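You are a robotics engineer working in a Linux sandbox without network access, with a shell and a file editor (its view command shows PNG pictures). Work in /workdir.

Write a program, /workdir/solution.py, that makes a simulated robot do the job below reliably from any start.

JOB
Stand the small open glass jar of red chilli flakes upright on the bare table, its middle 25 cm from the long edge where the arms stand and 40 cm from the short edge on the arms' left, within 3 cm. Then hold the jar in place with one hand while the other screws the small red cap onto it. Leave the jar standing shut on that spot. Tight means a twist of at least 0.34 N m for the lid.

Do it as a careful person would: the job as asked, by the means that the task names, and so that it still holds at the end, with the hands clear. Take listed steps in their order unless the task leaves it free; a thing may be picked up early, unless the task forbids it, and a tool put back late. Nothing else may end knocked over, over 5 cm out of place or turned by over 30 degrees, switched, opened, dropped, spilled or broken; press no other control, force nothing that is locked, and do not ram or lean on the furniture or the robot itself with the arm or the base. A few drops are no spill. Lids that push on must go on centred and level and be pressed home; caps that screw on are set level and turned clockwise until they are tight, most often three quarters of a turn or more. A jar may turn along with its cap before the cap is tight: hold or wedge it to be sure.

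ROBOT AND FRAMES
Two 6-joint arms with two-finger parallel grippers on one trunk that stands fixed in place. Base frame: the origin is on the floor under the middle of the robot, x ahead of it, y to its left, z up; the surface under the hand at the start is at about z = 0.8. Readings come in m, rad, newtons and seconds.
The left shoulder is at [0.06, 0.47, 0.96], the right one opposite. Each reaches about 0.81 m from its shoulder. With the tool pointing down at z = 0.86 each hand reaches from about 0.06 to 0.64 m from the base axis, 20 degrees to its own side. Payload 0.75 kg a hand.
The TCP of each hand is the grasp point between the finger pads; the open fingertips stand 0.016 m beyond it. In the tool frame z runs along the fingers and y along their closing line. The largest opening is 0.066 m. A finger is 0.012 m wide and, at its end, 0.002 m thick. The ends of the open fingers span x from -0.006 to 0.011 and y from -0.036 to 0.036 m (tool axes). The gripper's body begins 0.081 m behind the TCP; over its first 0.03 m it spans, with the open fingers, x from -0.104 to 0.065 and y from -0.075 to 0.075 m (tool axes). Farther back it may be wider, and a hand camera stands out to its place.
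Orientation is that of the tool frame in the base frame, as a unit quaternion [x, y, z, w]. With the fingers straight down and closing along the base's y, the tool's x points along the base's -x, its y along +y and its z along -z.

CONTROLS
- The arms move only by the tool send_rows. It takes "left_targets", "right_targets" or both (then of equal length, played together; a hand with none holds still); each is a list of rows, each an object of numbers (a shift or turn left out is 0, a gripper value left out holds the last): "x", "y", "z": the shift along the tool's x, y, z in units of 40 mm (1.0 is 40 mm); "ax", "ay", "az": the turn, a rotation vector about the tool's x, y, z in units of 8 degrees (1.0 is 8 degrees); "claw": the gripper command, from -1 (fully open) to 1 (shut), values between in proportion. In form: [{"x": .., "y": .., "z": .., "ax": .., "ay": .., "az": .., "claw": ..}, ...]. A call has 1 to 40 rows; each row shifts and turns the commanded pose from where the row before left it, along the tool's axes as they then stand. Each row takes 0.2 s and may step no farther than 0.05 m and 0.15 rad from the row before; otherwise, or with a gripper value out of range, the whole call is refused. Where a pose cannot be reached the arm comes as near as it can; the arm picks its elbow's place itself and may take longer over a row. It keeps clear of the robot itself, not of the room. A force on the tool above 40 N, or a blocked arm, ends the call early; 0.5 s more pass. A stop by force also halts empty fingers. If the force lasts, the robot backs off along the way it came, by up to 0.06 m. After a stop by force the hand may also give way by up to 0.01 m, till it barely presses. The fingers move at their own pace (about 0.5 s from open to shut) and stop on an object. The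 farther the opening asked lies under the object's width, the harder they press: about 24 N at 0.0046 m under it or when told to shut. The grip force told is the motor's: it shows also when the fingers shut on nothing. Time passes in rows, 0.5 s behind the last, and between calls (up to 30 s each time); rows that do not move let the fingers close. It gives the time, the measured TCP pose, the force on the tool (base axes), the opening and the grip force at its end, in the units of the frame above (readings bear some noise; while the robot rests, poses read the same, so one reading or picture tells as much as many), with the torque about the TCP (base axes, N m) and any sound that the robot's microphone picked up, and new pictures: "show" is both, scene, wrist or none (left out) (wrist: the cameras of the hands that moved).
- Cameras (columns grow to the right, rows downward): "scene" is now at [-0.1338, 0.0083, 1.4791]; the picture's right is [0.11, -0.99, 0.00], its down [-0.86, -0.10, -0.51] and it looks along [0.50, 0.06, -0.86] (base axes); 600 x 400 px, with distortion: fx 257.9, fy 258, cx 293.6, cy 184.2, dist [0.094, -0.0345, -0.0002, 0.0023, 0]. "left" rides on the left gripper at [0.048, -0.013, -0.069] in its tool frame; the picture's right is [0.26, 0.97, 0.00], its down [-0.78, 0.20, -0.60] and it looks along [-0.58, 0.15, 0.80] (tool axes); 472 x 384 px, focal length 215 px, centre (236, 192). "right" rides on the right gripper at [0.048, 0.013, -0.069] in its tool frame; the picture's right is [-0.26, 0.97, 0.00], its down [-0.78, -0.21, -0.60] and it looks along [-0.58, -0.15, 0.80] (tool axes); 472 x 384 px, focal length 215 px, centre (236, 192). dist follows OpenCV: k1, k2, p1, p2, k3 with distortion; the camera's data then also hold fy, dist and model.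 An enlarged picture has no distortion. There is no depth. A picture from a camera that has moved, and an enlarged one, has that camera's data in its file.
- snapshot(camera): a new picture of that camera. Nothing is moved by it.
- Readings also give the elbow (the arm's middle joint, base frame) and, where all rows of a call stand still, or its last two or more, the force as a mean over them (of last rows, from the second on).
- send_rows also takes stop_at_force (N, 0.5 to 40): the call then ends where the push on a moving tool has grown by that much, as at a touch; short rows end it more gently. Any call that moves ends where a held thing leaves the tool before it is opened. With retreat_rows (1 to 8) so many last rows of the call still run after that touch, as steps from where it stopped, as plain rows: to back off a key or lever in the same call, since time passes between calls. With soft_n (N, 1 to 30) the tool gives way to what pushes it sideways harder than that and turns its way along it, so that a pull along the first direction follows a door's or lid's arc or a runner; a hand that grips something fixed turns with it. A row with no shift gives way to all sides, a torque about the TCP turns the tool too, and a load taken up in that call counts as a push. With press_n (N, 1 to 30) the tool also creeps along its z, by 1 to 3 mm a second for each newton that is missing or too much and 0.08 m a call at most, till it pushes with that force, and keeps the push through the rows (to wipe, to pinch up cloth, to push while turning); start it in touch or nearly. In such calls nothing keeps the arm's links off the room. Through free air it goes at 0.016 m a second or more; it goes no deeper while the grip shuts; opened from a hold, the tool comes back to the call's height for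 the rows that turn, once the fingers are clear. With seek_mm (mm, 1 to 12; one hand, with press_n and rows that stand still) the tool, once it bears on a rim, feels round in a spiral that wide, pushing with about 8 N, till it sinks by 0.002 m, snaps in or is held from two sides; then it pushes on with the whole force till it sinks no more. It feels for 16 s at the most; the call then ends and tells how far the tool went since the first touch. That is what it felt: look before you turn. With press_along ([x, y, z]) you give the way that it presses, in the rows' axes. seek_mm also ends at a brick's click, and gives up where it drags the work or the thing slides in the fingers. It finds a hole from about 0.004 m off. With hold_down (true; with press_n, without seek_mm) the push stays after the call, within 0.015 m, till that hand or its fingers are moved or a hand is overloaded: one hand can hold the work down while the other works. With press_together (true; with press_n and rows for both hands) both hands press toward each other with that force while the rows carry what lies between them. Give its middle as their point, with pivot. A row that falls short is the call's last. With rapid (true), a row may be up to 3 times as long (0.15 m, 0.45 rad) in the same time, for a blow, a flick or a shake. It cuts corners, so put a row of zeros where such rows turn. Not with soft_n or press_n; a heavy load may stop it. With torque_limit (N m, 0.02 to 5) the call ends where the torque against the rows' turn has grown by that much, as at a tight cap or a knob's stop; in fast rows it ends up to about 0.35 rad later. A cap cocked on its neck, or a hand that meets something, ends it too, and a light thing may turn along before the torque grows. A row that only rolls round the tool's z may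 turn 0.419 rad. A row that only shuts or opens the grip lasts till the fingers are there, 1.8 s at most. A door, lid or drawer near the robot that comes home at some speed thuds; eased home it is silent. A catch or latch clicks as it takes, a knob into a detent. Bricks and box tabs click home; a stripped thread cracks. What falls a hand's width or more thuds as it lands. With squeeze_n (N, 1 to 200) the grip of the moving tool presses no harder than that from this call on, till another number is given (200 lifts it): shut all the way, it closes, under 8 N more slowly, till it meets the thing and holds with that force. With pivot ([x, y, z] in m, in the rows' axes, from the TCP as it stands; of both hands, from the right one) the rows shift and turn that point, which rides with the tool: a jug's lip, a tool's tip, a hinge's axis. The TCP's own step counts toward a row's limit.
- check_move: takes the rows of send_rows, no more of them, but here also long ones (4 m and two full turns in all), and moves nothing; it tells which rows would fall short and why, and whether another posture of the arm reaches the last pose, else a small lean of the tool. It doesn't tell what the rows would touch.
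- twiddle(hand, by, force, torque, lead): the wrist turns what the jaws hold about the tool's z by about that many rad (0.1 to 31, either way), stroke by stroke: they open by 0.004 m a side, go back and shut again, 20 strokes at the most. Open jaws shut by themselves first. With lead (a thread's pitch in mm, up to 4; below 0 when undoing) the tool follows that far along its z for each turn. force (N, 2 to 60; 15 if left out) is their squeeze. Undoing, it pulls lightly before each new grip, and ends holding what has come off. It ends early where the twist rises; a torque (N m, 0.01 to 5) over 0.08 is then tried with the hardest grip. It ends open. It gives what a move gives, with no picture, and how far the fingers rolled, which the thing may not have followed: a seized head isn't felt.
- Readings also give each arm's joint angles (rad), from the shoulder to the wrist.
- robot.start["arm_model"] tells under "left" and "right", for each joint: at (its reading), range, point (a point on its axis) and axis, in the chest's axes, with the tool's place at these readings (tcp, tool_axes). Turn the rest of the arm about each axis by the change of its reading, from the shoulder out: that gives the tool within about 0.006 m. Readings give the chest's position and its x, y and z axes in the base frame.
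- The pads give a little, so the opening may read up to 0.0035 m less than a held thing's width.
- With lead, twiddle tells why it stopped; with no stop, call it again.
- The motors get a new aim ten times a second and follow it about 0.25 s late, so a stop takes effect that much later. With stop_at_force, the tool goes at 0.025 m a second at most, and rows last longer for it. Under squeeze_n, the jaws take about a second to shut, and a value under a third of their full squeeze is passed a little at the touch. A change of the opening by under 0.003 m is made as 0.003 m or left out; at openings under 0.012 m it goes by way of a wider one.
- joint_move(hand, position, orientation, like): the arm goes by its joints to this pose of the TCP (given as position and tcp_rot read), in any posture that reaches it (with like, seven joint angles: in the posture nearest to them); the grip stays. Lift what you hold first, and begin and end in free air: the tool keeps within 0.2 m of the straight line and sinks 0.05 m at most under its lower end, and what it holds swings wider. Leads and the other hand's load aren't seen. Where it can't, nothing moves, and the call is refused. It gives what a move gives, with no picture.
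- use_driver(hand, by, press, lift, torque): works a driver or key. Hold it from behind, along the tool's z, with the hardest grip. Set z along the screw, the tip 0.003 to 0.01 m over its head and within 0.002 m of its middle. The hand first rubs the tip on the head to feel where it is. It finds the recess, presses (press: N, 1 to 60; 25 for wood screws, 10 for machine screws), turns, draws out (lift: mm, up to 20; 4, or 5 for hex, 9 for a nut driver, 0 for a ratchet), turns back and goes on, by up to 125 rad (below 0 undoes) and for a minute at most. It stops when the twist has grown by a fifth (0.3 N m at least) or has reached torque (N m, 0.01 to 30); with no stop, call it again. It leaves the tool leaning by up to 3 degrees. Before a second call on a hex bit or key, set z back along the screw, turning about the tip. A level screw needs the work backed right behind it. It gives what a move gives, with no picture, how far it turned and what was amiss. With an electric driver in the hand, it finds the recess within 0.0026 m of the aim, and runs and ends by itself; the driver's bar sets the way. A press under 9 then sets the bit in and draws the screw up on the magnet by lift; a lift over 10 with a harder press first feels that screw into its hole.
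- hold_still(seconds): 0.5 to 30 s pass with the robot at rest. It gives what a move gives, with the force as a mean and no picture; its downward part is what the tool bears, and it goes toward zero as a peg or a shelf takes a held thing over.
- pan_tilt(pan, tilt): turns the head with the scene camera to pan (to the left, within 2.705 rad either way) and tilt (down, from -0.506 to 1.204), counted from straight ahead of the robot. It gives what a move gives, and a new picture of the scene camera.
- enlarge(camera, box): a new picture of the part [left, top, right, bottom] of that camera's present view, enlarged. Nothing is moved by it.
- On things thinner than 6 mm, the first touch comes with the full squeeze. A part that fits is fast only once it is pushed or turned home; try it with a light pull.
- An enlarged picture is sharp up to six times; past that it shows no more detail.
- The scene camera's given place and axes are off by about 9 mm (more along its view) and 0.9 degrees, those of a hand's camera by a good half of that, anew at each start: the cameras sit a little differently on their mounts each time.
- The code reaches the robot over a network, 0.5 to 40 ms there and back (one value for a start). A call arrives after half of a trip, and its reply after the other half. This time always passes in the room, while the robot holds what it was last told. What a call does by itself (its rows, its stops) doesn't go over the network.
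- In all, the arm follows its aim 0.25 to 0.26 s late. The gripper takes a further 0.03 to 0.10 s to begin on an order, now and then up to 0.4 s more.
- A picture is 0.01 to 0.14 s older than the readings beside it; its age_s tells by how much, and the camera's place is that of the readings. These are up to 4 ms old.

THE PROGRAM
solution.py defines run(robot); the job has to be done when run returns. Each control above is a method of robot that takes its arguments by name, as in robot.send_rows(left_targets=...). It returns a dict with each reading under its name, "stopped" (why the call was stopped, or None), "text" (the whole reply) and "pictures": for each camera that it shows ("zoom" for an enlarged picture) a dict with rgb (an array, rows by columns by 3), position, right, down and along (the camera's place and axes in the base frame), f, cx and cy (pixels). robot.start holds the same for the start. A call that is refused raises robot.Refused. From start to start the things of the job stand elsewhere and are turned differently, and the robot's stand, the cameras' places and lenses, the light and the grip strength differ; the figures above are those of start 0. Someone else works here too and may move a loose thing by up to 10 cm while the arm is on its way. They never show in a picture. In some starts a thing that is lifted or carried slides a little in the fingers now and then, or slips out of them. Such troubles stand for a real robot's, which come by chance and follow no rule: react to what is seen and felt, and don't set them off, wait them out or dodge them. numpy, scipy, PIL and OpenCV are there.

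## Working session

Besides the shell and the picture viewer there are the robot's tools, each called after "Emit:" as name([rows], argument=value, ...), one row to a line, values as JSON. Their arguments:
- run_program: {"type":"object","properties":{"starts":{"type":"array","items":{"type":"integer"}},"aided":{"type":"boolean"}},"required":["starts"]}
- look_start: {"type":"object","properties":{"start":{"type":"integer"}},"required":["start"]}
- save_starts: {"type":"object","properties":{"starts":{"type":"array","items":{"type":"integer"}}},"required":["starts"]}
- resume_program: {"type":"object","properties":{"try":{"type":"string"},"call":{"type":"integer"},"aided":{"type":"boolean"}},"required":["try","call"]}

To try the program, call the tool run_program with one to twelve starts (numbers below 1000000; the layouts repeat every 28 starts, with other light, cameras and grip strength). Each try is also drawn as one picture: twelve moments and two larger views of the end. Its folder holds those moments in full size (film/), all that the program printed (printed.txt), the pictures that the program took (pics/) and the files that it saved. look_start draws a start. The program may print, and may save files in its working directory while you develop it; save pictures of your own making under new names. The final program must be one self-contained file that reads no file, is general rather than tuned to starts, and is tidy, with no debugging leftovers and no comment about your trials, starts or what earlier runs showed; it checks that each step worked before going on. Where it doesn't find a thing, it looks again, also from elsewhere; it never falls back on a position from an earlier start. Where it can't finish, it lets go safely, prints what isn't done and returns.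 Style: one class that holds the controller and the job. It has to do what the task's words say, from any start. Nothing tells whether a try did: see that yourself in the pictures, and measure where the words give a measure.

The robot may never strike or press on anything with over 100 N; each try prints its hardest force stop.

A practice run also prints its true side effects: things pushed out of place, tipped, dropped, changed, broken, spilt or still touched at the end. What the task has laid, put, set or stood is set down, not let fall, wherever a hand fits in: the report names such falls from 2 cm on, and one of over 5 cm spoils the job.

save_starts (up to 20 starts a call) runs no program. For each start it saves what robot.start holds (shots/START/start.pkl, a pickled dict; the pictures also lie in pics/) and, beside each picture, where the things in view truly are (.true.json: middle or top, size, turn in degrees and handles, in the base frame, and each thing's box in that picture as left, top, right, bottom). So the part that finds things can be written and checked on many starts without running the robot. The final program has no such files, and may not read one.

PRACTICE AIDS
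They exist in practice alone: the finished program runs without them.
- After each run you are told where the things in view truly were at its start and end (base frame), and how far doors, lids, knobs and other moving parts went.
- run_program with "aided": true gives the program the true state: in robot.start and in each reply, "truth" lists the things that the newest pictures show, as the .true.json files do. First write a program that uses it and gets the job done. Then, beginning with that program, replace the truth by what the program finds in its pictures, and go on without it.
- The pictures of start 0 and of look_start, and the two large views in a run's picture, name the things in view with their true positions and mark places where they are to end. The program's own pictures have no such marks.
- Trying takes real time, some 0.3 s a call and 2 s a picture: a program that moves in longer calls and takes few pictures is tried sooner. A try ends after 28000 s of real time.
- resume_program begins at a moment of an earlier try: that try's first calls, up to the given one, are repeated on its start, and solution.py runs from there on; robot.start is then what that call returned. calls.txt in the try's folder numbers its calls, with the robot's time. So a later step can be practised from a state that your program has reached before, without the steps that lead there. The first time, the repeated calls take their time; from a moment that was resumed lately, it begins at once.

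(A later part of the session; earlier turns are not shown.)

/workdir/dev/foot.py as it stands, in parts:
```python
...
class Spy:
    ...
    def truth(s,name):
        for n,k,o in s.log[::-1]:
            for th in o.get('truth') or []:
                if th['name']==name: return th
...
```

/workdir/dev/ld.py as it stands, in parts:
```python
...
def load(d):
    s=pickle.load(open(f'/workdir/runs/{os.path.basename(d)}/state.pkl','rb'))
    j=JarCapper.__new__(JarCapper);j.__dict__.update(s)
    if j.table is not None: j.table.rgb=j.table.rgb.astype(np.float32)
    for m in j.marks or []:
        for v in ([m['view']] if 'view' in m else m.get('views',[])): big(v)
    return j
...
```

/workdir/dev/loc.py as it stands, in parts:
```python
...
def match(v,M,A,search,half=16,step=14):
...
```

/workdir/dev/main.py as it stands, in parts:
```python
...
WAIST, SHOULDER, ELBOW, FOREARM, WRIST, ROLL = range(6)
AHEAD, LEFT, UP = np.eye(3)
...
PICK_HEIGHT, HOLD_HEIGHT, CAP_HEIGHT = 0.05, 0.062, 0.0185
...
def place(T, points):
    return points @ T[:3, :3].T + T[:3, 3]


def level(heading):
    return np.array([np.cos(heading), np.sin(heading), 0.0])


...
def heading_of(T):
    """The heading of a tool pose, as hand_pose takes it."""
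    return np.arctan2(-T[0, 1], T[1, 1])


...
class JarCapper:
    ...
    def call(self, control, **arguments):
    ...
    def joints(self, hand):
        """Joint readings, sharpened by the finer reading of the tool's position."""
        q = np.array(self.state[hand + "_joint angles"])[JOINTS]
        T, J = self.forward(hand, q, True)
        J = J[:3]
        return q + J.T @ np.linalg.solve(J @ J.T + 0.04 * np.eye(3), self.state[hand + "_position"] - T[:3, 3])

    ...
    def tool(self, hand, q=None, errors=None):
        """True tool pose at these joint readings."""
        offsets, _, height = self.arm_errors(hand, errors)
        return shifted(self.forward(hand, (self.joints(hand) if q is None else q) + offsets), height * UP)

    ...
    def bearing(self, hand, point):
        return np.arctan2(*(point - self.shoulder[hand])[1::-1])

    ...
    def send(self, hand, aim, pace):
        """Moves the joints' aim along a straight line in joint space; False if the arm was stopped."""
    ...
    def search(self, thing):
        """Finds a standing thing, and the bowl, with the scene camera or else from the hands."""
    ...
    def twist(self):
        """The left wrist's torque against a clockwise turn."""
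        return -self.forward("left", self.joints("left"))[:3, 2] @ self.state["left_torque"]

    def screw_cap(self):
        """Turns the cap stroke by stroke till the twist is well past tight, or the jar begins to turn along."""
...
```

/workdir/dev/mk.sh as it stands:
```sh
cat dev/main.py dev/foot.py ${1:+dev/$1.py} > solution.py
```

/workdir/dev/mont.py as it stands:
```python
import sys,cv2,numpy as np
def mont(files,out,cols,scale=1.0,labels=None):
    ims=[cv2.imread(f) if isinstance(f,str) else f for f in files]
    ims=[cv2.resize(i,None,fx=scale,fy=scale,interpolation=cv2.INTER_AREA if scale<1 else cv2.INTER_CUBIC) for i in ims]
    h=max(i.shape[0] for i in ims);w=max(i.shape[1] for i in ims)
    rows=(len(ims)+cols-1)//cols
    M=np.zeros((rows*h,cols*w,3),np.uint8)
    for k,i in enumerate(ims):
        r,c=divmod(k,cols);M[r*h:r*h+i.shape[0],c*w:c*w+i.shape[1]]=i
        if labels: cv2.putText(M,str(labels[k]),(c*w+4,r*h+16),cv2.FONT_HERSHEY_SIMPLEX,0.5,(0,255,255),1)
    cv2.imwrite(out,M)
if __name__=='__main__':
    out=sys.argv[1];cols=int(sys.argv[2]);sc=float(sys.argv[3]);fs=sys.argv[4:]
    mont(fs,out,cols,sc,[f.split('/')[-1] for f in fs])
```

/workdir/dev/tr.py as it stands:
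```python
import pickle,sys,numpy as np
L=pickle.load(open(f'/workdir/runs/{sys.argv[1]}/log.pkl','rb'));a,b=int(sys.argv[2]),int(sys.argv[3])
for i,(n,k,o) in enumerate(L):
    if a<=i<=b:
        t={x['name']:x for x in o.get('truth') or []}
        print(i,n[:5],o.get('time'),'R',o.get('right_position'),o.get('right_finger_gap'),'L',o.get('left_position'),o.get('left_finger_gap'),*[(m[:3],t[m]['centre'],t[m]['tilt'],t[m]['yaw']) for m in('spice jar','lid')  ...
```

View /workdir/dev/o.png

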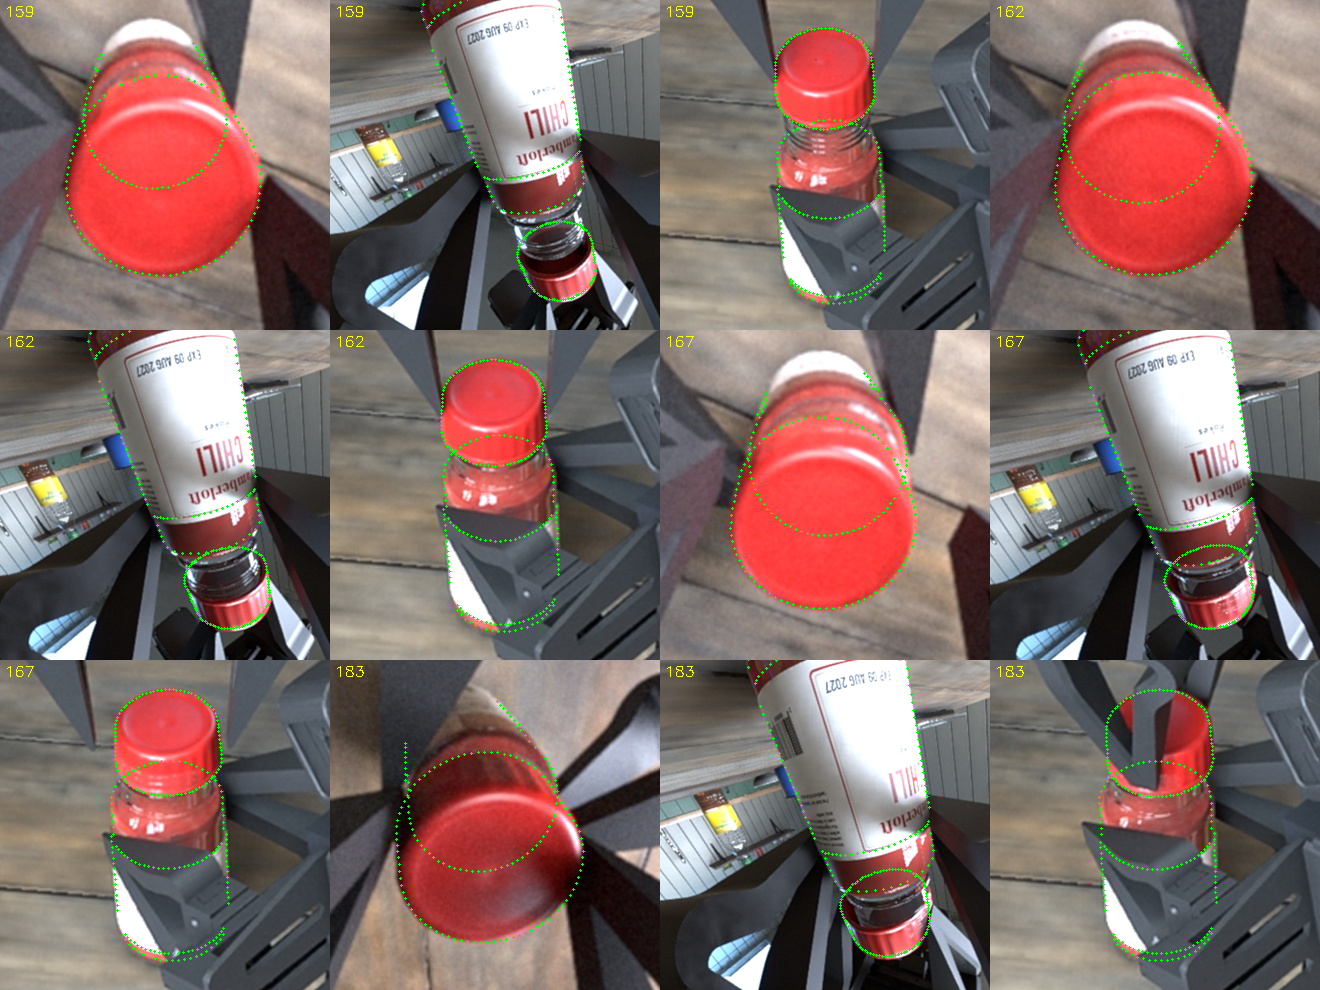

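```bash
cd /workdir/dev; cat > t.py <<'EOF'
from ld import *
import re
for r in sys.argv[1:]:
    j=load(r);T=open(f'../runs/{r}/out.txt').read()
    a=int(re.search(r'== seat_cap #(\d+)',T).group(1));b=int(re.search(r'== let_cap_settle #(\d+)',T).group(1))
    G={m['call']:m for m in j.marks if m['tag']=='gauge' and m['offset'] is not None}
    rad=level(j.bearing('left',j.spot));R=np.array([rad,np.cross(UP,rad),UP]);prev=None;print(r)
    for d in j.drives:
        if d['hand']=='left' and a<d['call']<=min(b,a+62):
            g=G.get(d['call']+2);tip=lambda q:place(j.tool('left',q),CAP_HEIGHT*UP)
            f=lambda x:' '.join('%5.1f'%v for v in 1e3*x)
            print(d['call'],'want',f((d['target']-d['q0'])[:5]),'|got',f((d['q']-d['q0'])[:5]),'|aim-q',f((d['aim']-d['q'])[:5]),'|read',f(R@(tip(d['q'])-tip(d['q0']))),'|off',f(R@g['offset']) if g else '')
EOF
python t.py 025_start29 025_start32
```

```text
025_start29
153 want  -3.3 363.2 -602.0   8.9 235.1 |got  -5.2 369.1 -610.4   9.3 237.9 |aim-q  -2.6   5.8  -1.3  -2.2   3.2 |read 101.4   0.4  -1.3 |off   1.4   0.2  11.7
156 want   1.3 -22.9  63.2  -2.3 -60.2 |got   0.0 -10.7  53.2  -2.0 -48.9 |aim-q   3.0 -34.9  14.1  -7.7 -13.2 |read  -2.0   0.4 -10.2 |off 
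157 want   1.3 -12.2  10.0  -0.3 -11.3 |got   3.0  -5.2   3.0  -3.4  -4.9 |aim-q   1.2 -38.3  18.1  -4.4 -16.2 |read   0.6  -0.9   1.9 |off   0.0  -0.3   3.6
160 want   0.0  16.3   0.0   0.0   0.0 |got   2.7   1.6  12.3   0.3 -15.5 |aim-q  -1.5  22.3   3.7  -4.6   1.4 |read   0.1  -1.5  -4.5 |off  -0.1  -1.9  -0.8
163 want  -3.7   7.9   0.0   0.0  -0.5 |got  -0.1   0.8  -1.3  -0.0   2.2 |aim-q  -6.7  14.7   4.1  -4.6   0.0 |read  -0.2   0.1  -0.0 |off  -0.1  -1.8  -0.9
166 want  -3.4   7.8   0.0   0.0  -0.4 |got  -0.3   0.6  -1.2  -0.1   0.4 |aim-q  -6.2  14.8   5.8  -4.4  -0.8 |read   0.2   0.2   0.0 |off  -0.1  -1.5  -1.0
169 want  -2.8   7.6   0.0   0.0  -0.3 |got  -0.3   0.1  -0.1  -0.1  -0.1 |aim-q  -5.7  15.2   6.5  -4.3  -2.0 |read   0.1   0.2   0.0 |off  -0.0  -1.2  -1.0
172 want  -2.3   7.5   0.0   0.0  -0.0 |got  -0.1   0.5  -0.6  -0.0   0.1 |aim-q  -5.4  14.7   7.1  -4.3  -2.1 |read   0.1   0.1  -0.1 |off   0.0  -1.2  -1.0
175 want   0.0 -15.0   0.0   0.0   0.0 |got  -3.7 -20.5   6.9   0.2  -1.5 |aim-q  -1.7 -30.7   0.5  -4.4  -0.8 |read  -0.3   1.9   8.8 |off 
176 want  -1.7  14.3 -16.0   7.2  18.5 |got  -1.0   5.9 -10.7   7.3  20.4 |aim-q  -3.8  16.1  -9.1  -2.2   2.1 |read  -2.1  -1.0   0.1 |off 
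177 want  -0.7   8.5  -5.3  -0.2  -2.0 |got  -0.3   2.7   0.1  -0.1   0.2 |aim-q  -3.5  19.4 -12.9  -2.1   1.9 |read  -0.2   0.2  -1.4 |off 
178 want  -0.3   5.8  -5.3  -0.0  -2.2 |got  -0.9  11.1  -8.9   1.0 -12.0 |aim-q  -2.6  14.0  -9.4  -3.1  -4.5 |read   4.3   0.2  -3.3 |off 
179 want   0.6  -5.3   3.5  -1.1   9.8 |got  -2.0  -3.0   7.6   2.0  17.1 |aim-q  -0.6 -34.6  13.0  -5.1  -4.6 |read  -5.5   0.6  -0.6 |off 
180 want   2.6  -2.3  -4.1  -3.1  -7.3 |got   1.2  -2.6 -14.1  -2.3  -6.7 |aim-q   2.6 -32.0  -0.5  -8.5  -8.0 |read   5.2  -0.2   5.5 |off 
181 want   1.3   0.3  10.0  -0.8  -0.6 |got   1.0  -0.2  15.7  -1.0  -0.2 |aim-q   2.9 -31.8   8.5  -7.5  -7.9 |read  -3.9  -0.3  -4.5 |off  -2.6   0.0   3.7
184 want  -0.0   0.0   0.0   0.0  -7.5 |got   0.4  -0.8   0.6  -3.9  -7.9 |aim-q   2.3 -30.2   5.4  -3.7  -7.4 |read   1.6   0.6   0.2 |off  -0.7  -0.2   3.9
187 want   0.0  16.7   0.0   0.0   0.0 |got  -0.0   8.2   0.3   4.0  -1.3 |aim-q   0.3  24.2   4.9  -5.7  -4.7 |read  -0.3  -0.8  -4.4 |off  -1.1  -1.1  -0.5
190 want  -2.2   8.6   0.0   0.0  -0.5 |got   0.1   0.0  -0.1   0.0  -0.1 |aim-q  -6.2  24.2   5.2  -5.8  -4.3 |read   0.0  -0.1   0.0 |off  -0.9  -1.1  -0.4
193 want  -2.2   8.6   0.0   0.0   0.4 |got  -0.2  -0.2   0.4  -0.1  -1.6 |aim-q  -5.8  24.4   5.0  -5.7  -2.6 |read   0.3   0.1  -0.0 |off  -0.7  -1.0  -0.7
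196 want  -1.9   8.1   0.0   0.0   1.5 |got   0.1   0.0   0.3   0.1  -1.7 |aim-q  -5.8  23.7   4.7  -5.7  -0.7 |read   0.3  -0.1  -0.1 |off  -0.5  -0.9  -0.7
199 want  -1.7   8.1   0.0   0.0   2.4 |got  -0.1  -0.4   0.7  -0.0  -1.1 |aim-q  -5.5  24.1   3.9  -5.7   1.0 |read   0.1   0.1  -0.0 |off  -0.4  -0.8  -0.8
202 want   0.0 -14.7   0.0   0.0   0.0 |got  -4.3 -20.6   4.3  -0.5   1.1 |aim-q  -1.2 -28.8  -0.4  -5.2  -0.1 |read  -0.2   2.4   9.6 |off 
203 want   1.1  29.7 -40.1   7.9  33.2 |got   2.0  27.5 -30.0  10.7  25.3 |aim-q   2.0  17.8 -13.6  -5.0   5.4 |read   0.6  -3.4  -5.6 |off   0.2  -1.8   3.0
206 want  -2.0   0.0   0.0   0.0  -2.2 |got  -2.7   6.5  -7.1  -0.3  -1.8 |aim-q  -3.2  11.3  -6.3  -4.8  -8.0 |read   1.8   1.5  -1.3 |off   2.2  -0.4   1.7
209 want   0.6   0.0   0.0   0.0   6.6 |got  -0.8  -0.2   4.2   0.4   5.3 |aim-q  -2.0  11.5 -10.4  -5.1   4.3 |read  -2.2   0.3  -1.1 |off  -1.0   0.4   0.7
212 want   2.1   0.0   0.0   0.0  -7.9 |got  -0.3   0.9  -4.6   1.9  -5.2 |aim-q   4.4  10.2  -5.1  -7.0 -10.7 |read   2.2  -0.2   0.9 |off   2.1  -0.3   1.6
025_start32
133 want  -5.6 411.5 -718.0  -9.1 301.0 |got  -8.9 422.7 -730.7  -4.0 310.5 |aim-q   2.5   0.1   4.2 -15.1 -10.4 |read 101.5   6.0  -0.8 |off  -2.6  -0.0  11.4
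136 want  12.0 -19.3  56.8 -30.5 -64.0 |got  13.6  -6.2  50.3 -28.2 -56.1 |aim-q   6.6 -37.3  16.1 -12.4 -10.9 |read   1.5  -1.4 -11.8 |off 
137 want  -1.6 -13.1   6.5  -2.4  -8.0 |got  -3.1 -11.9  14.5   0.3 -12.1 |aim-q   2.9 -34.6   6.1 -12.7  -4.4 |read   0.1   1.6   2.3 |off 
138 want   1.4  -1.2  -8.0  -2.7   4.2 |got   0.8  -0.7  -3.5  -0.4   4.9 |aim-q   7.7 -33.9  -4.1 -12.3  -8.2 |read  -0.2  -0.3   1.5 |off  -0.9  -0.2   4.0
141 want  -0.3   0.0   0.0   0.0  -4.0 |got   0.2  -0.7  -1.7   0.1   0.1 |aim-q   7.4 -33.3  -0.8 -12.4  -9.7 |read   0.4  -0.1   0.9 |off   0.2  -0.2   5.7
144 want   0.0  19.2   0.0   0.0   0.0 |got   1.3  12.3  -1.3   0.5  -6.4 |aim-q   6.0  10.4   2.4 -12.9  -2.7 |read   1.0  -0.8  -6.5 |off   1.1  -0.9  -0.8
147 want  -1.7   7.5   0.0   0.0   5.1 |got   0.0   0.0   0.0   0.0   0.0 |aim-q   1.2  11.0   2.5 -12.3  -2.9 |read   0.0   0.0   0.0 |off   1.1  -0.9  -0.8
150 want  -1.6   7.5   0.0   0.0   5.3 |got   0.0   0.0   0.0   0.0   0.0 |aim-q   1.3  11.0   2.6 -12.8  -2.7 |read   0.0   0.0   0.0 |off   1.2  -0.9  -0.8
153 want  -1.6   7.6   0.0   0.0   5.4 |got  -0.1   0.0  -0.1  -0.0  -0.1 |aim-q   1.4  11.0   2.6 -12.7  -2.5 |read   0.1   0.1   0.0 |off   1.1  -0.9  -0.8
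156 want  -1.6   7.6   0.0   0.0   5.2 |got  -0.1  -0.3   0.6  -0.0  -1.2 |aim-q   1.4  11.3   2.0 -12.7  -1.6 |read   0.1   0.1  -0.0 |off   1.2  -0.8  -0.8
159 want   0.0 -14.1   0.0   0.0   0.0 |got  -2.3  -3.3  -6.8  -0.1   4.8 |aim-q   3.8 -45.0  10.0 -12.6  -7.8 |read   0.7   1.3   3.8 |off 
160 want  -1.9  -9.9  11.9   6.6   3.6 |got  -1.3  -9.8   7.5  10.9  -4.6 |aim-q   2.2 -40.3  12.9  -7.8   0.2 |read  -0.1  -1.7   3.3 |off 
161 want  -0.7  -0.1   4.4  -4.3   8.2 |got  -1.5  -0.7   0.0   0.2   7.4 |aim-q   3.7 -39.7  16.0 -14.5  -1.2 |read  -1.6   0.8   0.4 |off  -0.1  -0.2   6.5
164 want  -0.6   0.0   0.0   0.0   4.2 |got  -0.5  -0.2   0.0  -0.2  12.1 |aim-q   4.3 -38.2  14.2 -14.2  -9.4 |read  -2.7   0.3   0.1 |off  -2.7   0.2   7.0
167 want   0.2   0.0   0.0   0.0  -7.9 |got   0.0  -1.1   0.1  -4.0  -2.4 |aim-q   4.5 -36.7  14.0 -10.2 -15.2 |read   0.5   0.9   0.6 |off  -2.0   1.1   7.5
170 want   1.8   0.0   0.0   0.0  -4.6 |got   1.3  -0.3  -0.1  -0.3 -13.9 |aim-q   8.2 -36.2  14.2  -9.9  -5.7 |read   3.1  -0.6   0.2 |off   0.9   0.2   7.8
173 want   0.2   0.0   0.0   0.0   8.7 |got   0.5  -1.5   3.6   0.2   7.3 |aim-q   7.6 -34.8  10.7 -10.1  -5.7 |read  -2.3  -0.3  -0.3 |off  -1.2   0.0   7.7
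176 want   0.0  23.0   0.0   0.0   0.0 |got   3.2  10.4   8.5   2.1  -5.2 |aim-q   4.4  16.0   2.2 -12.2  -0.7 |read  -1.4  -2.2  -8.3 |off  -2.8  -2.2  -0.4
179 want  -4.1   8.3   0.0   0.0  -8.1 |got  -1.4  10.0 -17.8   0.2  -3.4 |aim-q  -0.4   1.8  20.2 -12.4 -13.2 |read   4.2   0.8  -0.2 |off   1.2  -1.7  -0.6
182 want  -3.2   8.0   0.0   0.0   9.8 |got  -0.1   0.0   0.3  -0.1   0.3 |aim-q  -0.8  11.4  18.2 -12.4   3.4 |read  -0.1   0.1  -0.1 |off   1.1  -1.5  -0.6
185 want  -2.9   7.8   0.0   0.0   9.8 |got  -0.1   0.2  -0.5  -0.0   1.4 |aim-q  -0.5  11.1  18.6 -12.3   2.4 |read  -0.2   0.1   0.0 |off   1.0  -1.3  -0.8
188 want  -2.6   7.6   0.0   0.0   9.2 |got  -0.1  -0.0   0.1  -0.0   0.1 |aim-q  -0.3  11.1  18.5 -12.3   3.0 |read  -0.0   0.1  -0.0 |off   0.9  -1.4  -0.7
191 want   0.0 -13.8   0.0   0.0   0.0 |got  -2.9 -20.8  17.8   0.0   2.6 |aim-q   2.5 -33.3   0.1 -12.3   1.5 |read  -3.4   1.6   6.2 |off 
192 want   0.8  18.8 -33.1   2.4  14.9 |got  -1.3  18.7 -30.1  10.5   7.1 |aim-q   3.8   3.6  -7.1 -14.6   1.7 |read   4.1  -1.6  -1.4 |off   2.3  -1.1   4.0
```

```bash
cd /workdir/dev; cat > t.py <<'EOF'
import pickle,glob,numpy as np,os
np.set_printoptions(precision=1,suppress=True,linewidth=200)
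import re
if not os.path.exists('/tmp/drv.pkl'):
    R=[]
    for d in sorted(glob.glob('/workdir/runs/02[345]_*')):
        S=pickle.load(open(d+'/state.pkl','rb'));T=open(d+'/out.txt').read()
        touch=set();st=''
        for l in T.split('\n'):
            if l.startswith('=='): st=l.split()[1]
            m=re.match(r'\s+drive #(\d+)',l)
            if m:
                c=int(m.group(1))
                for x in S['drives']:
                    if x['call']==c: x['stage']=st
        G={m['call']:m for m in S['marks'] if m['tag']=='gauge' and m['offset'] is not None}
        for x in S['drives']:
            g=G.get(x['call']+2);g0=G.get(x['call']-1)
            x['touch']=x['stage'] in('set_down','shut') and (x['stage']=='set_down' or x['hand']=='left' and abs(x['target']-x['q0'])[[0,2,3,4]].max()<1e-6) or (x['stage']=='seat_cap' and g is not None and g['offset'][2]<0.0005)
        R.append(S['drives'])
    pickle.dump(R,open('/tmp/drv.pkl','wb'))
R=pickle.load(open('/tmp/drv.pkl','rb'))
thr=np.array([0.001, 0.003, 0.003, 0.002, 0.002, 0.004])
def run(gc,gs,gcb,gsb,L0,hand='left',rec=None):
    E=[[[] for j in range(6)] for k in range(3)]
    for D in R:
        lag=np.array(L0)*1e-3
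        for d in D:
            if d['hand']!=hand or not d['ok'] or d['touch']: continue
            w=d['target']-d['q0'];got=d['q']-d['q0'];big=np.abs(w[:5]).max()>0.1
            for j in range(6):
                if abs(w[j])>thr[j] and got[j]*np.sign(w[j])>0.002:
                    s=int(w[j]>0);e=d['aim'][j]-d['q'][j]-lag[s,j]
                    E[2 if big else 0 if d['stage'] in('seat_cap','regrip_cap') else 1][j].append(e)
                    a,b=(gcb,gsb) if big else (gc,gs)
                    lag[:,j]+=a*e;lag[s,j]+=b*e
        if rec is not None: rec.append(lag)
    return np.array([[1e3*np.mean(np.abs(e)) if e else 0 for e in k] for k in E])
old=[[-3, -30, -15, -3, -6, -7], [3, 2, 8, 3, 6, 7]]
for hand in('left','right'):
    print(hand,'old',*run(0,.7,0,.7,old,hand))
    rec=[];run(.3,.2,.4,.1,old,hand,rec);rec=np.array(rec)*1e3
    print('centre',rec.mean(1).mean(0),rec.mean(1).std(0),'half',(np.diff(rec,axis=1)[:,0]/2).mean(0),(np.diff(rec,axis=1)[:,0]/2).std(0))
    h=np.array([2.7,21,9,2.5,4,7]);c=np.array([0,-12,0,0,0,0]);L=[c-h,c+h]
    for g in((0,.7,0,.7),(0,.4,0,.4),(.3,.2,.3,.2),(.5,.2,.5,.2),(.3,.3,.5,0),(.4,.1,.4,.1),(.2,.3,.3,0.1),(.5,0,.5,0),(.3,.2,.2,.1)):
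        print(g,*run(*g,L,hand))
EOF
python t.py
```

```text
left old [1.1 5.8 7.6 2.7 6.1 3.5] [11.3  9.2  6.7  7.1  5.4  5.5] [6.9 7.4 8.1 7.8 5.2 8.3]
centre [  9.3  -7.4   4.5 -11.   -3.9   8.4] [ 2.7  9.1 12.1  3.1  8.7  3.9] half [ 0.9 18.9  7.7  2.3  3.6  3.7] [0.8 1.7 1.8 1.5 1.4 1.5]
(0, 0.7, 0, 0.7) [1.1 5.8 7.6 2.7 6.1 3.5] [11.3  9.2  6.6  7.1  5.4  5.5] [6.9 7.2 8.  7.8 5.1 8.3]
(0, 0.4, 0, 0.4) [1.4 6.8 6.9 2.5 6.1 3.1] [9.2 7.8 6.3 5.3 5.2 4.8] [7.1 7.3 7.6 7.3 4.9 7.4]
(0.3, 0.2, 0.3, 0.2) [1.6 6.  7.4 2.4 5.8 3. ] [8.5 7.  5.9 5.1 4.7 4. ] [7.7 7.1 7.4 7.4 4.9 7.7]
(0.5, 0.2, 0.5, 0.2) [2.1 6.  8.1 2.4 5.9 3.3] [8.6 7.1 5.8 5.1 4.7 3.6] [8.3 7.3 7.6 8.1 5.1 8.1]
(0.3, 0.3, 0.5, 0) [1.5 4.8 7.6 2.2 5.9 3.3] [4.5 4.5 6.  4.2 4.5 3.6] [8.8 8.  7.4 7.8 5.  9.5]
(0.4, 0.1, 0.4, 0.1) [1.6 5.9 7.5 2.3 5.8 3. ] [6.8 5.9 5.7 4.7 4.4 3.5] [8.1 7.3 7.4 7.5 4.9 8.3]
(0.2, 0.3, 0.3, 0.1) [1.  5.5 7.2 2.2 5.8 3. ] [6.7 6.1 5.9 4.6 4.6 3.7] [7.7 7.4 7.3 7.2 4.9 8. ]
(0.5, 0, 0.5, 0) [1.2 4.9 7.5 2.2 5.8 3.6] [4.5 4.4 5.8 4.2 4.3 3.8] [ 8.8  7.8  7.4  7.8  5.  10.2]
(0.3, 0.2, 0.2, 0.1) [1.  5.4 6.9 2.3 5.7 2.8] [6.2 6.  5.9 4.2 4.6 3.5] [7.5 7.5 7.3 7.2 4.9 7.8]
right old [0. 0. 0. 0. 0. 0.] [1.8 7.3 3.3 7.1 4.  6.1] [3.  7.  5.  7.4 5.4 6.8]
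centre [ -0.6 -18.3  -6.7   0.4  -1.2  -0.4] [1.4 1.9 2.1 3.6 2.3 4.3] half [ 2.2 18.5  8.7  0.1  4.5  2.8] [0.7 1.1 1.4 1.8 1.  2.1]
(0, 0.7, 0, 0.7) [0. 0. 0. 0. 0. 0.] [1.8 7.3 3.3 7.1 4.  6.1] [3.  7.  4.9 7.4 5.4 6.8]
(0, 0.4, 0, 0.4) [0. 0. 0. 0. 0. 0.] [ 1.7 10.5  3.3  6.6  3.6  5.9] [2.7 7.3 4.7 7.  4.9 6.4]
(0.3, 0.2, 0.3, 0.2) [0. 0. 0. 0. 0. 0.] [1.5 7.3 3.  6.4 3.8 6.1] [2.8 7.  4.7 7.  4.9 6.8]
(0.5, 0.2, 0.5, 0.2) [0. 0. 0. 0. 0. 0.] [1.6 7.  3.2 6.7 4.1 6.5] [3.  7.3 4.9 7.3 5.1 7.2]
(0.3, 0.3, 0.5, 0) [0. 0. 0. 0. 0. 0.] [1.5 4.6 3.2 6.6 3.7 7.2] [3.  8.  5.  7.2 5.2 7.6]
(0.4, 0.1, 0.4, 0.1) [0. 0. 0. 0. 0. 0.] [1.4 6.9 3.  6.5 3.8 6.6] [2.8 7.2 4.7 7.1 4.9 7.2]
(0.2, 0.3, 0.3, 0.1) [0. 0. 0. 0. 0. 0.] [1.4 6.7 3.  6.4 3.5 6.2] [2.8 7.1 4.7 6.9 4.9 6.9]
(0.5, 0, 0.5, 0) [0. 0. 0. 0. 0. 0.] [1.6 4.8 3.3 6.9 3.8 8.6] [3.  7.9 4.9 7.4 5.  8.3]
(0.3, 0.2, 0.2, 0.1) [0. 0. 0. 0. 0. 0.] [1.4 7.2 3.  6.4 3.5 6.3] [2.7 7.1 4.7 6.8 4.8 6.8]
```

```bash
cd /workdir; sed -n '222,240p' runs/025_start38/out.txt | cut -c1-170; python dev/tr.py 025_start38 203 210 | grep -v enlar| cut -c1-170; echo; tail -22 runs/025_start54/out.txt | cut -c1-170; python dev/tr.py 025_start54 243 250 | grep -v enlar| cut -c1-170; echo;  grep -B9 -A3 "isn't where" runs/025_start34/out.txt | cut -c1-170
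```

```text
== hold_jar #199 t 267.4
    drive #200 r send at [491.8 134.7 880.4] miss [ 0.3 -0.5 -1.3] 0.5 F [-14.2, -17.7, 6.7]  rMz -0.01 gap 65.9 el 1.07 t 268.6
  look #201 right unplaced change [ 0.1  0.2 -0. ] [ 0.1 -0.1  0. ] play 
  locate #201 jar shares [0.56 0.56] foot [492.1 133.  801.1] tilt [-0.  0.] -truth [-0.9  0.   1.1] (tilt 0) tcp-foot [-0.3  1.9 79.5] gap 65.9
    drive #202 r send at [491.6 133.2 863.3] miss [ 0.5 -0.2 -0.2] 0.7 F [-10.9, -12.0, 6.0]  rMz -0.02 gap 65.9 el 1.06 t 270.9
  locate #203 jar shares [0.6 0.6] foot [493.2 134.7 801.6] tilt [-0.  0.] -truth [0.2 1.7 1.6] (tilt 0) tcp-foot [-1.1 -1.8 61.2] gap 65.9
== shut jar #203 t 271.6
  locate #205 jar shares [0.59 0.59] foot [493.8 134.6 801.6] tilt [ 0. -0.] -truth [0.8 1.6 1.6] (tilt 0) tcp-foot [-0.9 -1.8 61.2] gap 41.1
== shift_jar #205 t 273.9
    drive #206 r send at [492.  131.3 880.9] miss [ 0.6  1.7 18.3] 1.8 F [16.7, 19.4, -4.7]  rMz 0.03 gap 41.3 el 1.08 t 275.5
  locate #207 jar shares [0.52 0.52 0.52] foot [490.5 129.2 800.8] tilt [0.9 1.5] -truth [-0.7  0.5  0.8] (tilt 0) tcp-foot [ 1.2  1.8 80.2] gap 41.3
Setback: the jar has slid in the fingers.
== regroup #207 t 276.7
== set_down jar #207 t 276.7
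    drive #208 r send at [489.7 130.3 881.2] miss [ 0.3 -1.  -3. ] 0.5 F [1.1, 4.7, 7.0]  rMz -0.07 gap 41.3 el 1.10 t 279.7
  locate #209 jar shares [0.52 0.52 0.52] foot [490.2 129.1 801.1] tilt [-0.7  0.3] -truth [-1.5 -0.7  1.1] (tilt 1) tcp-foot [-0.5  1.2 80.1] gap 41.3
    drive #212 r send at [490.1 129.8 938.9] miss [-0.2  0.6  6.1] 0.7 F [17.9, 21.3, -8.8]  rMz 0.02 gap 65.9 el 1.11 t 285.5
    drive #213 r send at [ 460.3   89.5 1002.2] miss [ 0.4  0.2 -2.2] 1.2 F [14.1, 19.5, -4.7]  rMz 0.03 gap 65.9 el 1.39 t 286.9
    drive #214 r join at [ 325.6 -442.  1147.2] miss [ 4.4  0.1 -7.2] 2.1 F [11.4, 1.6, 8.4]  rMz 0.02 gap 65.9 el 1.57 t 289.9
203 send_ 271.6 R [0.5187, 0.1108, 0.8535] 0.0659 L [0.3248, 0.4484, 1.1467] 0.0654 ('spi', [0.493, 0.133, 0.85], 0, -85.0) ('lid', [0.497, 0.131, 0.899], 0, -102.0)
204 send_ 273.2 R [0.5192, 0.1105, 0.8535] 0.0411 L [0.3247, 0.4485, 1.1467] 0.0654 ('spi', [0.493, 0.133, 0.85], 0, -85.0) ('lid', [0.497, 0.131, 0.899], 0, -102.0)
205 send_ 273.9 R [0.5194, 0.1107, 0.8535] 0.0411 L [0.3247, 0.4485, 1.1468] 0.0654 ('spi', [0.493, 0.133, 0.85], 0, -85.0) ('lid', [0.497, 0.131, 0.899], 0, -102.0)
206 send_ 275.5 R [0.5175, 0.1098, 0.8716] 0.0413 L [0.3244, 0.4484, 1.1471] 0.0654 ('spi', [0.493, 0.131, 0.85], 0, -84.0) ('lid', [0.497, 0.129, 0.899], 0, -101.0)
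207 send_ 276.7 R [0.5171, 0.1096, 0.8716] 0.0413 L [0.3244, 0.4485, 1.1472] 0.0654 ('spi', [0.492, 0.13, 0.85], 0, -84.0) ('lid', [0.496, 0.129, 0.899], 0, -101.0)
208 send_ 279.7 R [0.5161, 0.1085, 0.8719] 0.0413 L [0.3242, 0.4485, 1.1474] 0.0654 ('spi', [0.491, 0.13, 0.85], 1, -83.0) ('lid', [0.494, 0.128, 0.9], 1, -101.0)
209 send_ 280.4 R [0.5161, 0.1085, 0.8719] 0.0413 L [0.3241, 0.4485, 1.1474] 0.0654 ('spi', [0.491, 0.13, 0.85], 1, -83.0) ('lid', [0.494, 0.128, 0.9], 1, -101.0)
210 send_ 282.2 R [0.516, 0.1086, 0.8718] 0.0413 L [0.324, 0.4486, 1.1475] 0.0654 ('spi', [0.491, 0.13, 0.85], 1, -83.0) ('lid', [0.494, 0.128, 0.9], 1, -101.0)

    drive #230 l send at [495.  139.8 913.1] miss [ 0.9  0.  -2.3] 0.1 F [1.8, -1.1, -4.1] tw 0.02 rMz -0.03 gap 47.9 el 0.80 t 278.5
  gauge #232 off [  0.4   0.2 -16.2] tilts [0.1 0. ] [2.1 2.2] [0.55 0.67] free | truth [  2.   1. -14.] 2 2 yaw -63.0 16.0
== shut cap #232 t 279.2
    drive #234 l send at [494.8 139.  913.4] miss [ 0.5  0.6 -2.2] 0.9 F [-12.7, 8.2, 3.8] tw 0.31 rMz -0.25 gap 37.8 el 0.80 t 282.1
    drive #235 l send at [494.6 137.7 912.9] miss [ 0.   1.5 -1.6] 0.9 F [6.9, -6.7, 12.1] tw 0.32 rMz -0.25 gap 37.8 el 0.79 t 282.9
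    drive #236 l send at [495.  137.6 911.5] miss [-0.5  0.2 -0.8] 1.4 F [14.4, -12.8, 13.4] tw 0.42 rMz -0.32 gap 37.8 el 0.80 t 283.6
    drive #237 l send at [494.7 138.1 911. ] miss [ 0.2 -0.4 -1.7] 1.4 F [4.9, -4.8, 10.0] tw 0.50 rMz -0.42 gap 37.8 el 0.80 t 284.3
    drive #238 l send at [494.3 137.3 910.5] miss [ 0.2  0.9 -1.8] 0.4 F [6.4, -6.3, 10.3] tw 0.13 rMz -0.12 gap 37.8 el 0.80 t 285.1
    drive #239 l send at [493.3 136.2 909.3] miss [ 1.   1.2 -1. ] 1.1 F [2.5, -4.4, 8.0] tw 0.49 rMz -0.42 gap 37.8 el 0.80 t 286.9
    drive #240 l send at [493.1 137.2 908.9] miss [ 0.  -0.9 -1.7] 1.7 F [-21.5, 15.0, 0.9] tw 0.53 rMz -0.51 gap 37.8 el 0.80 t 287.7
  gauge #242 off [  1.    1.8 -16.9] tilts [ 0. -0.] [5.4 5.2] [0.41 0.82] held | truth [  4.   4. -15.] 7 7 yaw -89.0 -17.0
== regroup #242 t 288.4
    drive #245 l send at [493.7 136.2 942.5] miss [-0.9  0.6  2.5] 0.3 F [-26.8, 19.9, -7.8] tw -0.05 rMz -0.02 gap 65.8 el 0.65 t 291.9
    drive #246 l send at [453.2 168.5 998.8] miss [-0.  -1.1  1.2] 0.4 F [22.6, -18.4, 8.2] tw 0.04 rMz -0.05 gap 65.8 el 0.95 t 293.5
    drive #247 l send at [ 329.   445.8 1141.6] miss [ 1.  -4.  -1.6] 1.6 F [13.1, -1.5, 7.8] tw 0.04 rMz 0.03 gap 65.8 el 1.57 t 296.8
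    drive #249 r send at [498.9 139.3 941.4] miss [-0.1  1.1  3.6] 0.6 F [9.3, 13.9, -7.1]  rMz 0.02 gap 66.1 el 1.02 t 300.1
    drive #250 r send at [ 468.5  100.7 1001.1] miss [ 1.1 -0.9 -1.1] 0.1 F [12.8, 17.4, -2.9]  rMz 0.01 gap 66.1 el 1.32 t 301.5
    drive #251 r join at [ 325.3 -443.1 1147.7] miss [ 4.7  1.3 -7.7] 2.0 F [11.7, 2.7, 5.9]  rMz 0.00 gap 66.1 el 1.57 t 304.5
== search jar #251 t 304.5
  locate #253 jar shares [0.69 0.68 0.67] foot [483.8 125.6 801.2] tilt [ 0. -0.] -truth [-3.2 -0.4  1.2] (tilt 0)
  locate #254 cap shares [1. 1. 1.] foot [483.8 125.5 886.1] tilt [0.6 0.2] -truth [-3.1 -0.4  0.1] (tilt 0)
The jar stands shut on its spot.
243 send_ 289.6 R [0.4737, 0.1555, 0.8673] 0.0381 L [0.4946, 0.1329, 0.915] 0.0378 ('spi', [0.49, 0.131, 0.854], 7, -89.0) ('lid', [0.494, 0.135, 0.898], 7, -17.0)
244 send_ 290.6 R [0.4738, 0.1556, 0.8675] 0.0381 L [0.4942, 0.1326, 0.9151] 0.0658 ('spi', [0.49, 0.131, 0.854], 7, -89.0) ('lid', [0.494, 0.135, 0.898], 7, -17.0)
245 send_ 291.9 R [0.474, 0.1556, 0.868] 0.0381 L [0.4951, 0.1319, 0.949] 0.0658 ('spi', [0.49, 0.131, 0.855], 7, -89.0) ('lid', [0.494, 0.135, 0.899], 7, -17.0)
246 send_ 293.5 R [0.4743, 0.1556, 0.8683] 0.0381 L [0.4548, 0.1652, 1.005] 0.0658 ('spi', [0.49, 0.131, 0.855], 7, -89.0) ('lid', [0.494, 0.135, 0.899], 7, -17.0)
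247 send_ 296.8 R [0.4744, 0.1555, 0.8692] 0.0381 L [0.3321, 0.4477, 1.1468] 0.0658 ('spi', [0.491, 0.131, 0.856], 7, -89.0) ('lid', [0.494, 0.135, 0.9], 7, -16.0)
248 send_ 297.8 R [0.4742, 0.1557, 0.8697] 0.0661 L [0.3317, 0.4481, 1.1464] 0.0658 ('spi', [0.487, 0.126, 0.85], 1, -91.0) ('lid', [0.486, 0.125, 0.895], 1, -18.0)
249 send_ 300.1 R [0.4772, 0.1545, 0.9423] 0.0661 L [0.3313, 0.4482, 1.1461] 0.0658 ('spi', [0.487, 0.126, 0.85], 0, -91.0) ('lid', [0.487, 0.126, 0.895], 0, -18.0)
250 send_ 301.5 R [0.4474, 0.1156, 1.0025] 0.0661 L [0.3311, 0.4482, 1.1459] 0.0658 ('spi', [0.487, 0.126, 0.85], 0, -91.0) ('lid', [0.487, 0.126, 0.895], 0, -18.0)

    drive #56 r send at [ 371.8 -289.2  991.6] miss [ 0.5  0.2 -1.5] 0.2 F [1.9, -0.6, 4.7]  rMz 0.01 gap 66.0 el 2.18 t 83.0
  look #57 right 66 change [-0.8 -0.2 -0.8] [-0.2  0.   0.2] play [ 0. -0.  0. -0. -0. -0.]
  locate #57 jar shares [0.35 0.35] foot [ 438.2 -252.8  809.8] tilt [0. 0.] -truth [-1.8  0.2  1.8] (tilt 0)
    drive #58 r send at [ 400.9 -272.5  934.4] miss [ 0.5 -1.6 -0.9] 0.1 F [-0.3, 0.9, 6.0]  rMz -0.03 gap 66.0 el 2.19 t 85.8
  look #59 right 61 change [ 0.5 -0.2 -1. ] [-0.1 -0.   0.1] play [-0. -0. -0. -0. -0. -0.]
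  locate #59 jar shares [0.33 0.32] foot [ 437.1 -253.6  810.9] tilt [0. 0.] -truth [-2.9 -0.6  2.9] (tilt 0)
    drive #60 r send at [ 434.3 -254.9  858.6] miss [2.8 1.3 2.3] 0.2 F [-9.8, -5.6, 3.7]  rMz -0.08 gap 66.0 el 2.14 t 90.0
    drive #61 r send at [ 436.1 -254.4  859.7] miss [1.  0.8 1.1] 0.5 F [-11.6, -5.8, 0.3]  rMz -0.08 gap 66.0 el 2.13 t 90.8
  locate #62 jar shares [0.22 0.22]
Setback: the jar isn't where it was.
== regroup #62 t 91.5
  locate #63 cap shares [1. 1. 1.] foot [447.  369.4 819.6] tilt [-0.2  1.3] -truth [-5.   1.6  0.6] (tilt 1) tcp-foot [-0.   0.2 18.5] gap 37.2
    drive #64 r send at [ 435.4 -254.   940.2] miss [ 1.  -0.2  4.8] 0.8 F [0.4, 0.3, -8.7]  rMz 0.10 gap 66.0 el 2.02 t 94.9
```

```bash
cd /workdir/dev; cat > tw.py <<'EOF'
import pickle,glob,numpy as np,re,sys
for d in sorted(glob.glob('/workdir/runs/%s_*'%sys.argv[1])):
    T=open(d+'/out.txt').read();L=pickle.load(open(d+'/log.pkl','rb'))
    if '== screw_cap' not in T: continue
    sc=T.split('== screw_cap')[1].split('== regroup')[0]
    rows=re.findall(r'drive #(\d+) l.*tw (\S+) rMz (\S+) gap (\S+)',sc)
    fr=[float(r[1]) for r in rows if float(r[3])>42]
    held=[r for r in rows if float(r[3])<42];out=[];y0=None
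    free=np.median([[float(r[1]),float(r[2])] for r in held[:8]],0)
    for c,tw,mz,g in held[-6:]:
        t={x['name']:x for x in L[int(c)][2].get('truth') or []}
        if 'lid' in t and 'spice jar' in t:
            a=np.array([t['spice jar']['yaw'],t['lid']['yaw']-t['spice jar']['yaw']]);y0=a if y0 is None else y0;e=((y0-a+180)%360-180)
            if float(tw)>0.17 or out: out.append('%s/%s j%d c%d'%(tw[1:],mz[2:],e[0],e[1]))
    print(d.split('runs/')[1].replace('start',''),'back %.2f free %.2f %.2f gf %s'%(np.mean(fr),*free,L[int(held[-1][0])][2]['right_grasp_force']),'|',' | '.join(out))
EOF
python tw.py '02[345]'
```

```text
023_16 back -0.01 free 0.07 0.01 gf 32.0 | .45/.25 j0 c53 | .52/.25 j1 c54
023_17 back -0.01 free 0.07 -0.01 gf 20.1 | .34/.17 j3 c35 | .45/.28 j3 c39 | .51/.35 j3 c41
023_18 back -0.01 free 0.08 -0.04 gf 33.3 | .47/.41 j0 c43 | .56/.43 j0 c45
023_19 back -0.03 free 0.07 -0.02 gf 26.0 | .40/.28 j0 c12 | .47/.36 j0 c13 | .43/.39 j0 c13 | .45/.37 j0 c13 | .47/.39 j0 c13
023_27 back -0.02 free 0.08 0.04 gf 33.1 | .46/.20 j0 c56 | .56/.30 j0 c59
023_3 back 0.00 free 0.06 -0.05 gf 27.6 | .47/.27 j7 c51 | .53/.36 j7 c54
023_5 back -0.02 free 0.10 -0.06 gf 32.7 | .29/.22 j0 c28 | .33/.32 j0 c32 | .47/.34 j0 c34 | .50/.38 j0 c37
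023_6 back -0.02 free 0.11 0.00 gf 32.5 | .18/.20 j0 c0 | .22/.21 j0 c3 | .32/.30 j0 c6 | .37/.29 j0 c9 | .48/.33 j0 c11 | .52/.42 j1 c13
024_10 back -0.03 free 0.10 -0.10 gf 27.9 | .45/.31 j0 c54 | .53/.39 j0 c56
024_11 back -0.05 free 0.11 -0.04 gf 30.1 | .49/.35 j0 c55 | .52/.40 j0 c57
024_12 back -0.03 free 0.08 0.04 gf 32.3 | .19/.09 j0 c0 | .28/.19 j0 c4 | .32/.24 j0 c7 | .40/.35 j0 c10 | .49/.38 j0 c14 | .54/.43 j0 c14
024_13 back -0.02 free 0.07 0.02 gf 23.9 | .40/.25 j2 c28 | .47/.35 j2 c31 | .46/.37 j2 c32
024_14 back -0.01 free 0.09 0.05 gf 32.9 | .43/.25 j0 c29 | .55/.34 j0 c32 | .60/.35 j0 c34
024_20 back -0.03 free 0.08 0.05 gf 32.7 | .36/.19 j0 c40 | .46/.26 j0 c42 | .46/.36 j0 c43
024_23 back -0.02 free 0.09 -0.03 gf 32.2 | .42/.20 j1 c12 | .50/.31 j1 c14 | .44/.25 j1 c16 | .57/.34 j2 c17 | .56/.40 j3 c18
024_24 back -0.01 free 0.08 0.02 gf 32.6 | .40/.29 j0 c27 | .41/.32 j0 c29 | .52/.36 j0 c31 | .54/.40 j0 c33
024_25 back -0.02 free 0.08 -0.01 gf 32.9 | .39/.25 j0 c41 | .47/.32 j1 c42 | .54/.37 j0 c45
024_26 back -0.00 free 0.11 -0.05 gf 32.4 | .25/.20 j0 c2 | .31/.21 j0 c6 | .40/.30 j0 c9 | .50/.31 j0 c12 | .58/.38 j0 c14
024_8 back -0.02 free 0.11 0.01 gf 32.8 | .37/.14 j0 c15 | .43/.17 j0 c18 | .47/.26 j1 c19 | .48/.33 j1 c22
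024_9 back -0.01 free 0.07 0.01 gf 30.6 | .24/.08 j0 c0 | .28/.18 j0 c4 | .38/.22 j0 c7 | .45/.37 j0 c9 | .53/.38 j0 c12 | .58/.38 j0 c14
025_28 back -0.02 free 0.10 0.01 gf 27.1 | .45/.23 j0 c56 | .57/.34 j0 c58
025_29 back 0.01 free 0.08 0.04 gf 27.0 | .25/.14 j0 c14 | .34/.31 j0 c17 | .42/.33 j0 c20 | .46/.34 j0 c23 | .49/.39 j0 c24
025_30 back -0.02 free 0.10 0.01 gf 29.6 | .19/.23 j0 c4 | .24/.10 j0 c8 | .36/.18 j0 c11 | .47/.22 j0 c14 | .49/.30 j0 c17
025_31 back -0.00 free 0.07 -0.01 gf 21.9 | .43/.31 j0 c41 | .49/.38 j0 c42 | .48/.35 j0 c43
025_32 back -0.01 free 0.10 -0.05 gf 32.3 | .43/.42 j0 c41 | .55/.46 j0 c43 | .58/.44 j0 c45
025_33 back -0.03 free 0.11 -0.07 gf 24.0 | .39/.32 j0 c13 | .42/.34 j1 c15 | .44/.34 j1 c15 | .44/.29 j1 c15 | .41/.27 j1 c15
025_34 back -0.01 free 0.09 -0.05 gf 30.0 | .35/.20 j0 c15 | .40/.22 j1 c17 | .47/.30 j3 c18 | .54/.36 j3 c21
025_35 back -0.01 free 0.08 0.01 gf 32.4 | .41/.36 j-1 c43 | .45/.40 j-1 c45 | .48/.37 j-1 c45
025_38 back -0.03 free 0.61 -0.49 gf 31.8 | .74/.58 j0 c0 | .34/.25 j3 c0 | .51/.42 j5 c1 | .71/.57 j7 c1
025_54 back -0.00 free 0.08 -0.03 gf 25.5 | .32/.25 j0 c0 | .42/.32 j2 c2 | .50/.42 j3 c4 | .13/.12 j5 c6 | .49/.42 j18 c6 | .53/.51 j18 c8
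025_59 back -0.01 free 0.08 0.01 gf 33.2 | .39/.28 j1 c26 | .42/.32 j1 c27 | .50/.36 j0 c31 | .60/.46 j0 c33
025_87 back -0.01 free 0.09 -0.08 gf 32.6 | .45/.31 j0 c55 | .46/.40 j0 c57
```

```bash
cd /workdir; grep -n "== screw_cap\|== regroup" runs/025_start35/out.txt; ls runs/025_start35 | head -30; cat > dev/s12.py <<'EOF'

RESUME=('025_start35',int(open('/workdir/runs/025_start35/out.txt').read().split('== screw_cap #')[1].split()[0]))
def script(j,spy):
    j.screw_cap()
    def step(d):
        a=j.aim['left'].copy();a[ROLL]+=d;j.send('left',a,0.01)
        o=j.call('hold_still',seconds=1.0)
        R=Rotation.from_quat(o['left_tcp_rot']).as_matrix();t=spy.truth('lid');u=spy.truth('spice jar')
        print('H aim %.1f q %.1f head %.1f tw %.3f rMz %.3f'%(1e3*a[ROLL],1e3*j.joints('left')[ROLL],1e3*heading_of(R),j.twist(),o['right_torque'][2]),t['yaw'],u['yaw'])
    step(0)
    for k in range(16): step(0.006)
    for k in range(20): step(-0.006)
EOF
sh dev/mk.sh s12
```

```text
1:== regroup #0 t 0.0
140:== screw_cap #135 t 186.8
185:== regroup #188 t 241.3
at_0.pkl
at_101.pkl
at_121.pkl
at_135.pkl
at_188.pkl
at_28.pkl
at_47.pkl
calls.txt
film
film.png
log.pkl
out.txt
pics
printed.txt
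solution.py
state.pkl
```

Emit:
resume_program(try="025_start35", call=135, aided=true)

```text
start 35: the program ran to its end; ended at 328 s after 129 calls; force stops 0; side effects: spice chilli is still touched; spice chilli/cap is still touched; picture: runs/026_start35/film.png
truly, at the start (base frame, m): spice jar middle [0.316, -0.11, 0.858], turned -90.0 degrees; lid middle [0.4, 0.07, 0.809], turned -90.0 degrees; cereal bowl middle [0.316, -0.11, 0.834], turned -90.0 degrees; kitchen scale tare button middle [0.574, 0.34, 0.819], slid to -0.0 (shut 0.0, open 0.002)
truly, at the end (base frame, m): spice jar middle [0.508, 0.14, 0.85], turned -87.0 degrees; lid middle [0.508, 0.14, 0.895], turned 13.0 degrees; kitchen scale tare button middle [0.574, 0.34, 0.819], slid to -0.0 (shut 0.0, open 0.002); kitchen scale middle [0.66, 0.395, 0.809], turned -90.0 degrees; cereal bowl middle [0.316, -0.11, 0.834], turned -90.0 degrees; onion piece middle [0.708, -0.259, 0.82], turned 47.0 degrees
truly, parts that move: kitchen scale tare button slides from 0 (shut) to 2 (open) mm: -0 at the start, -0 to -0 on the way, -0 at the end
```

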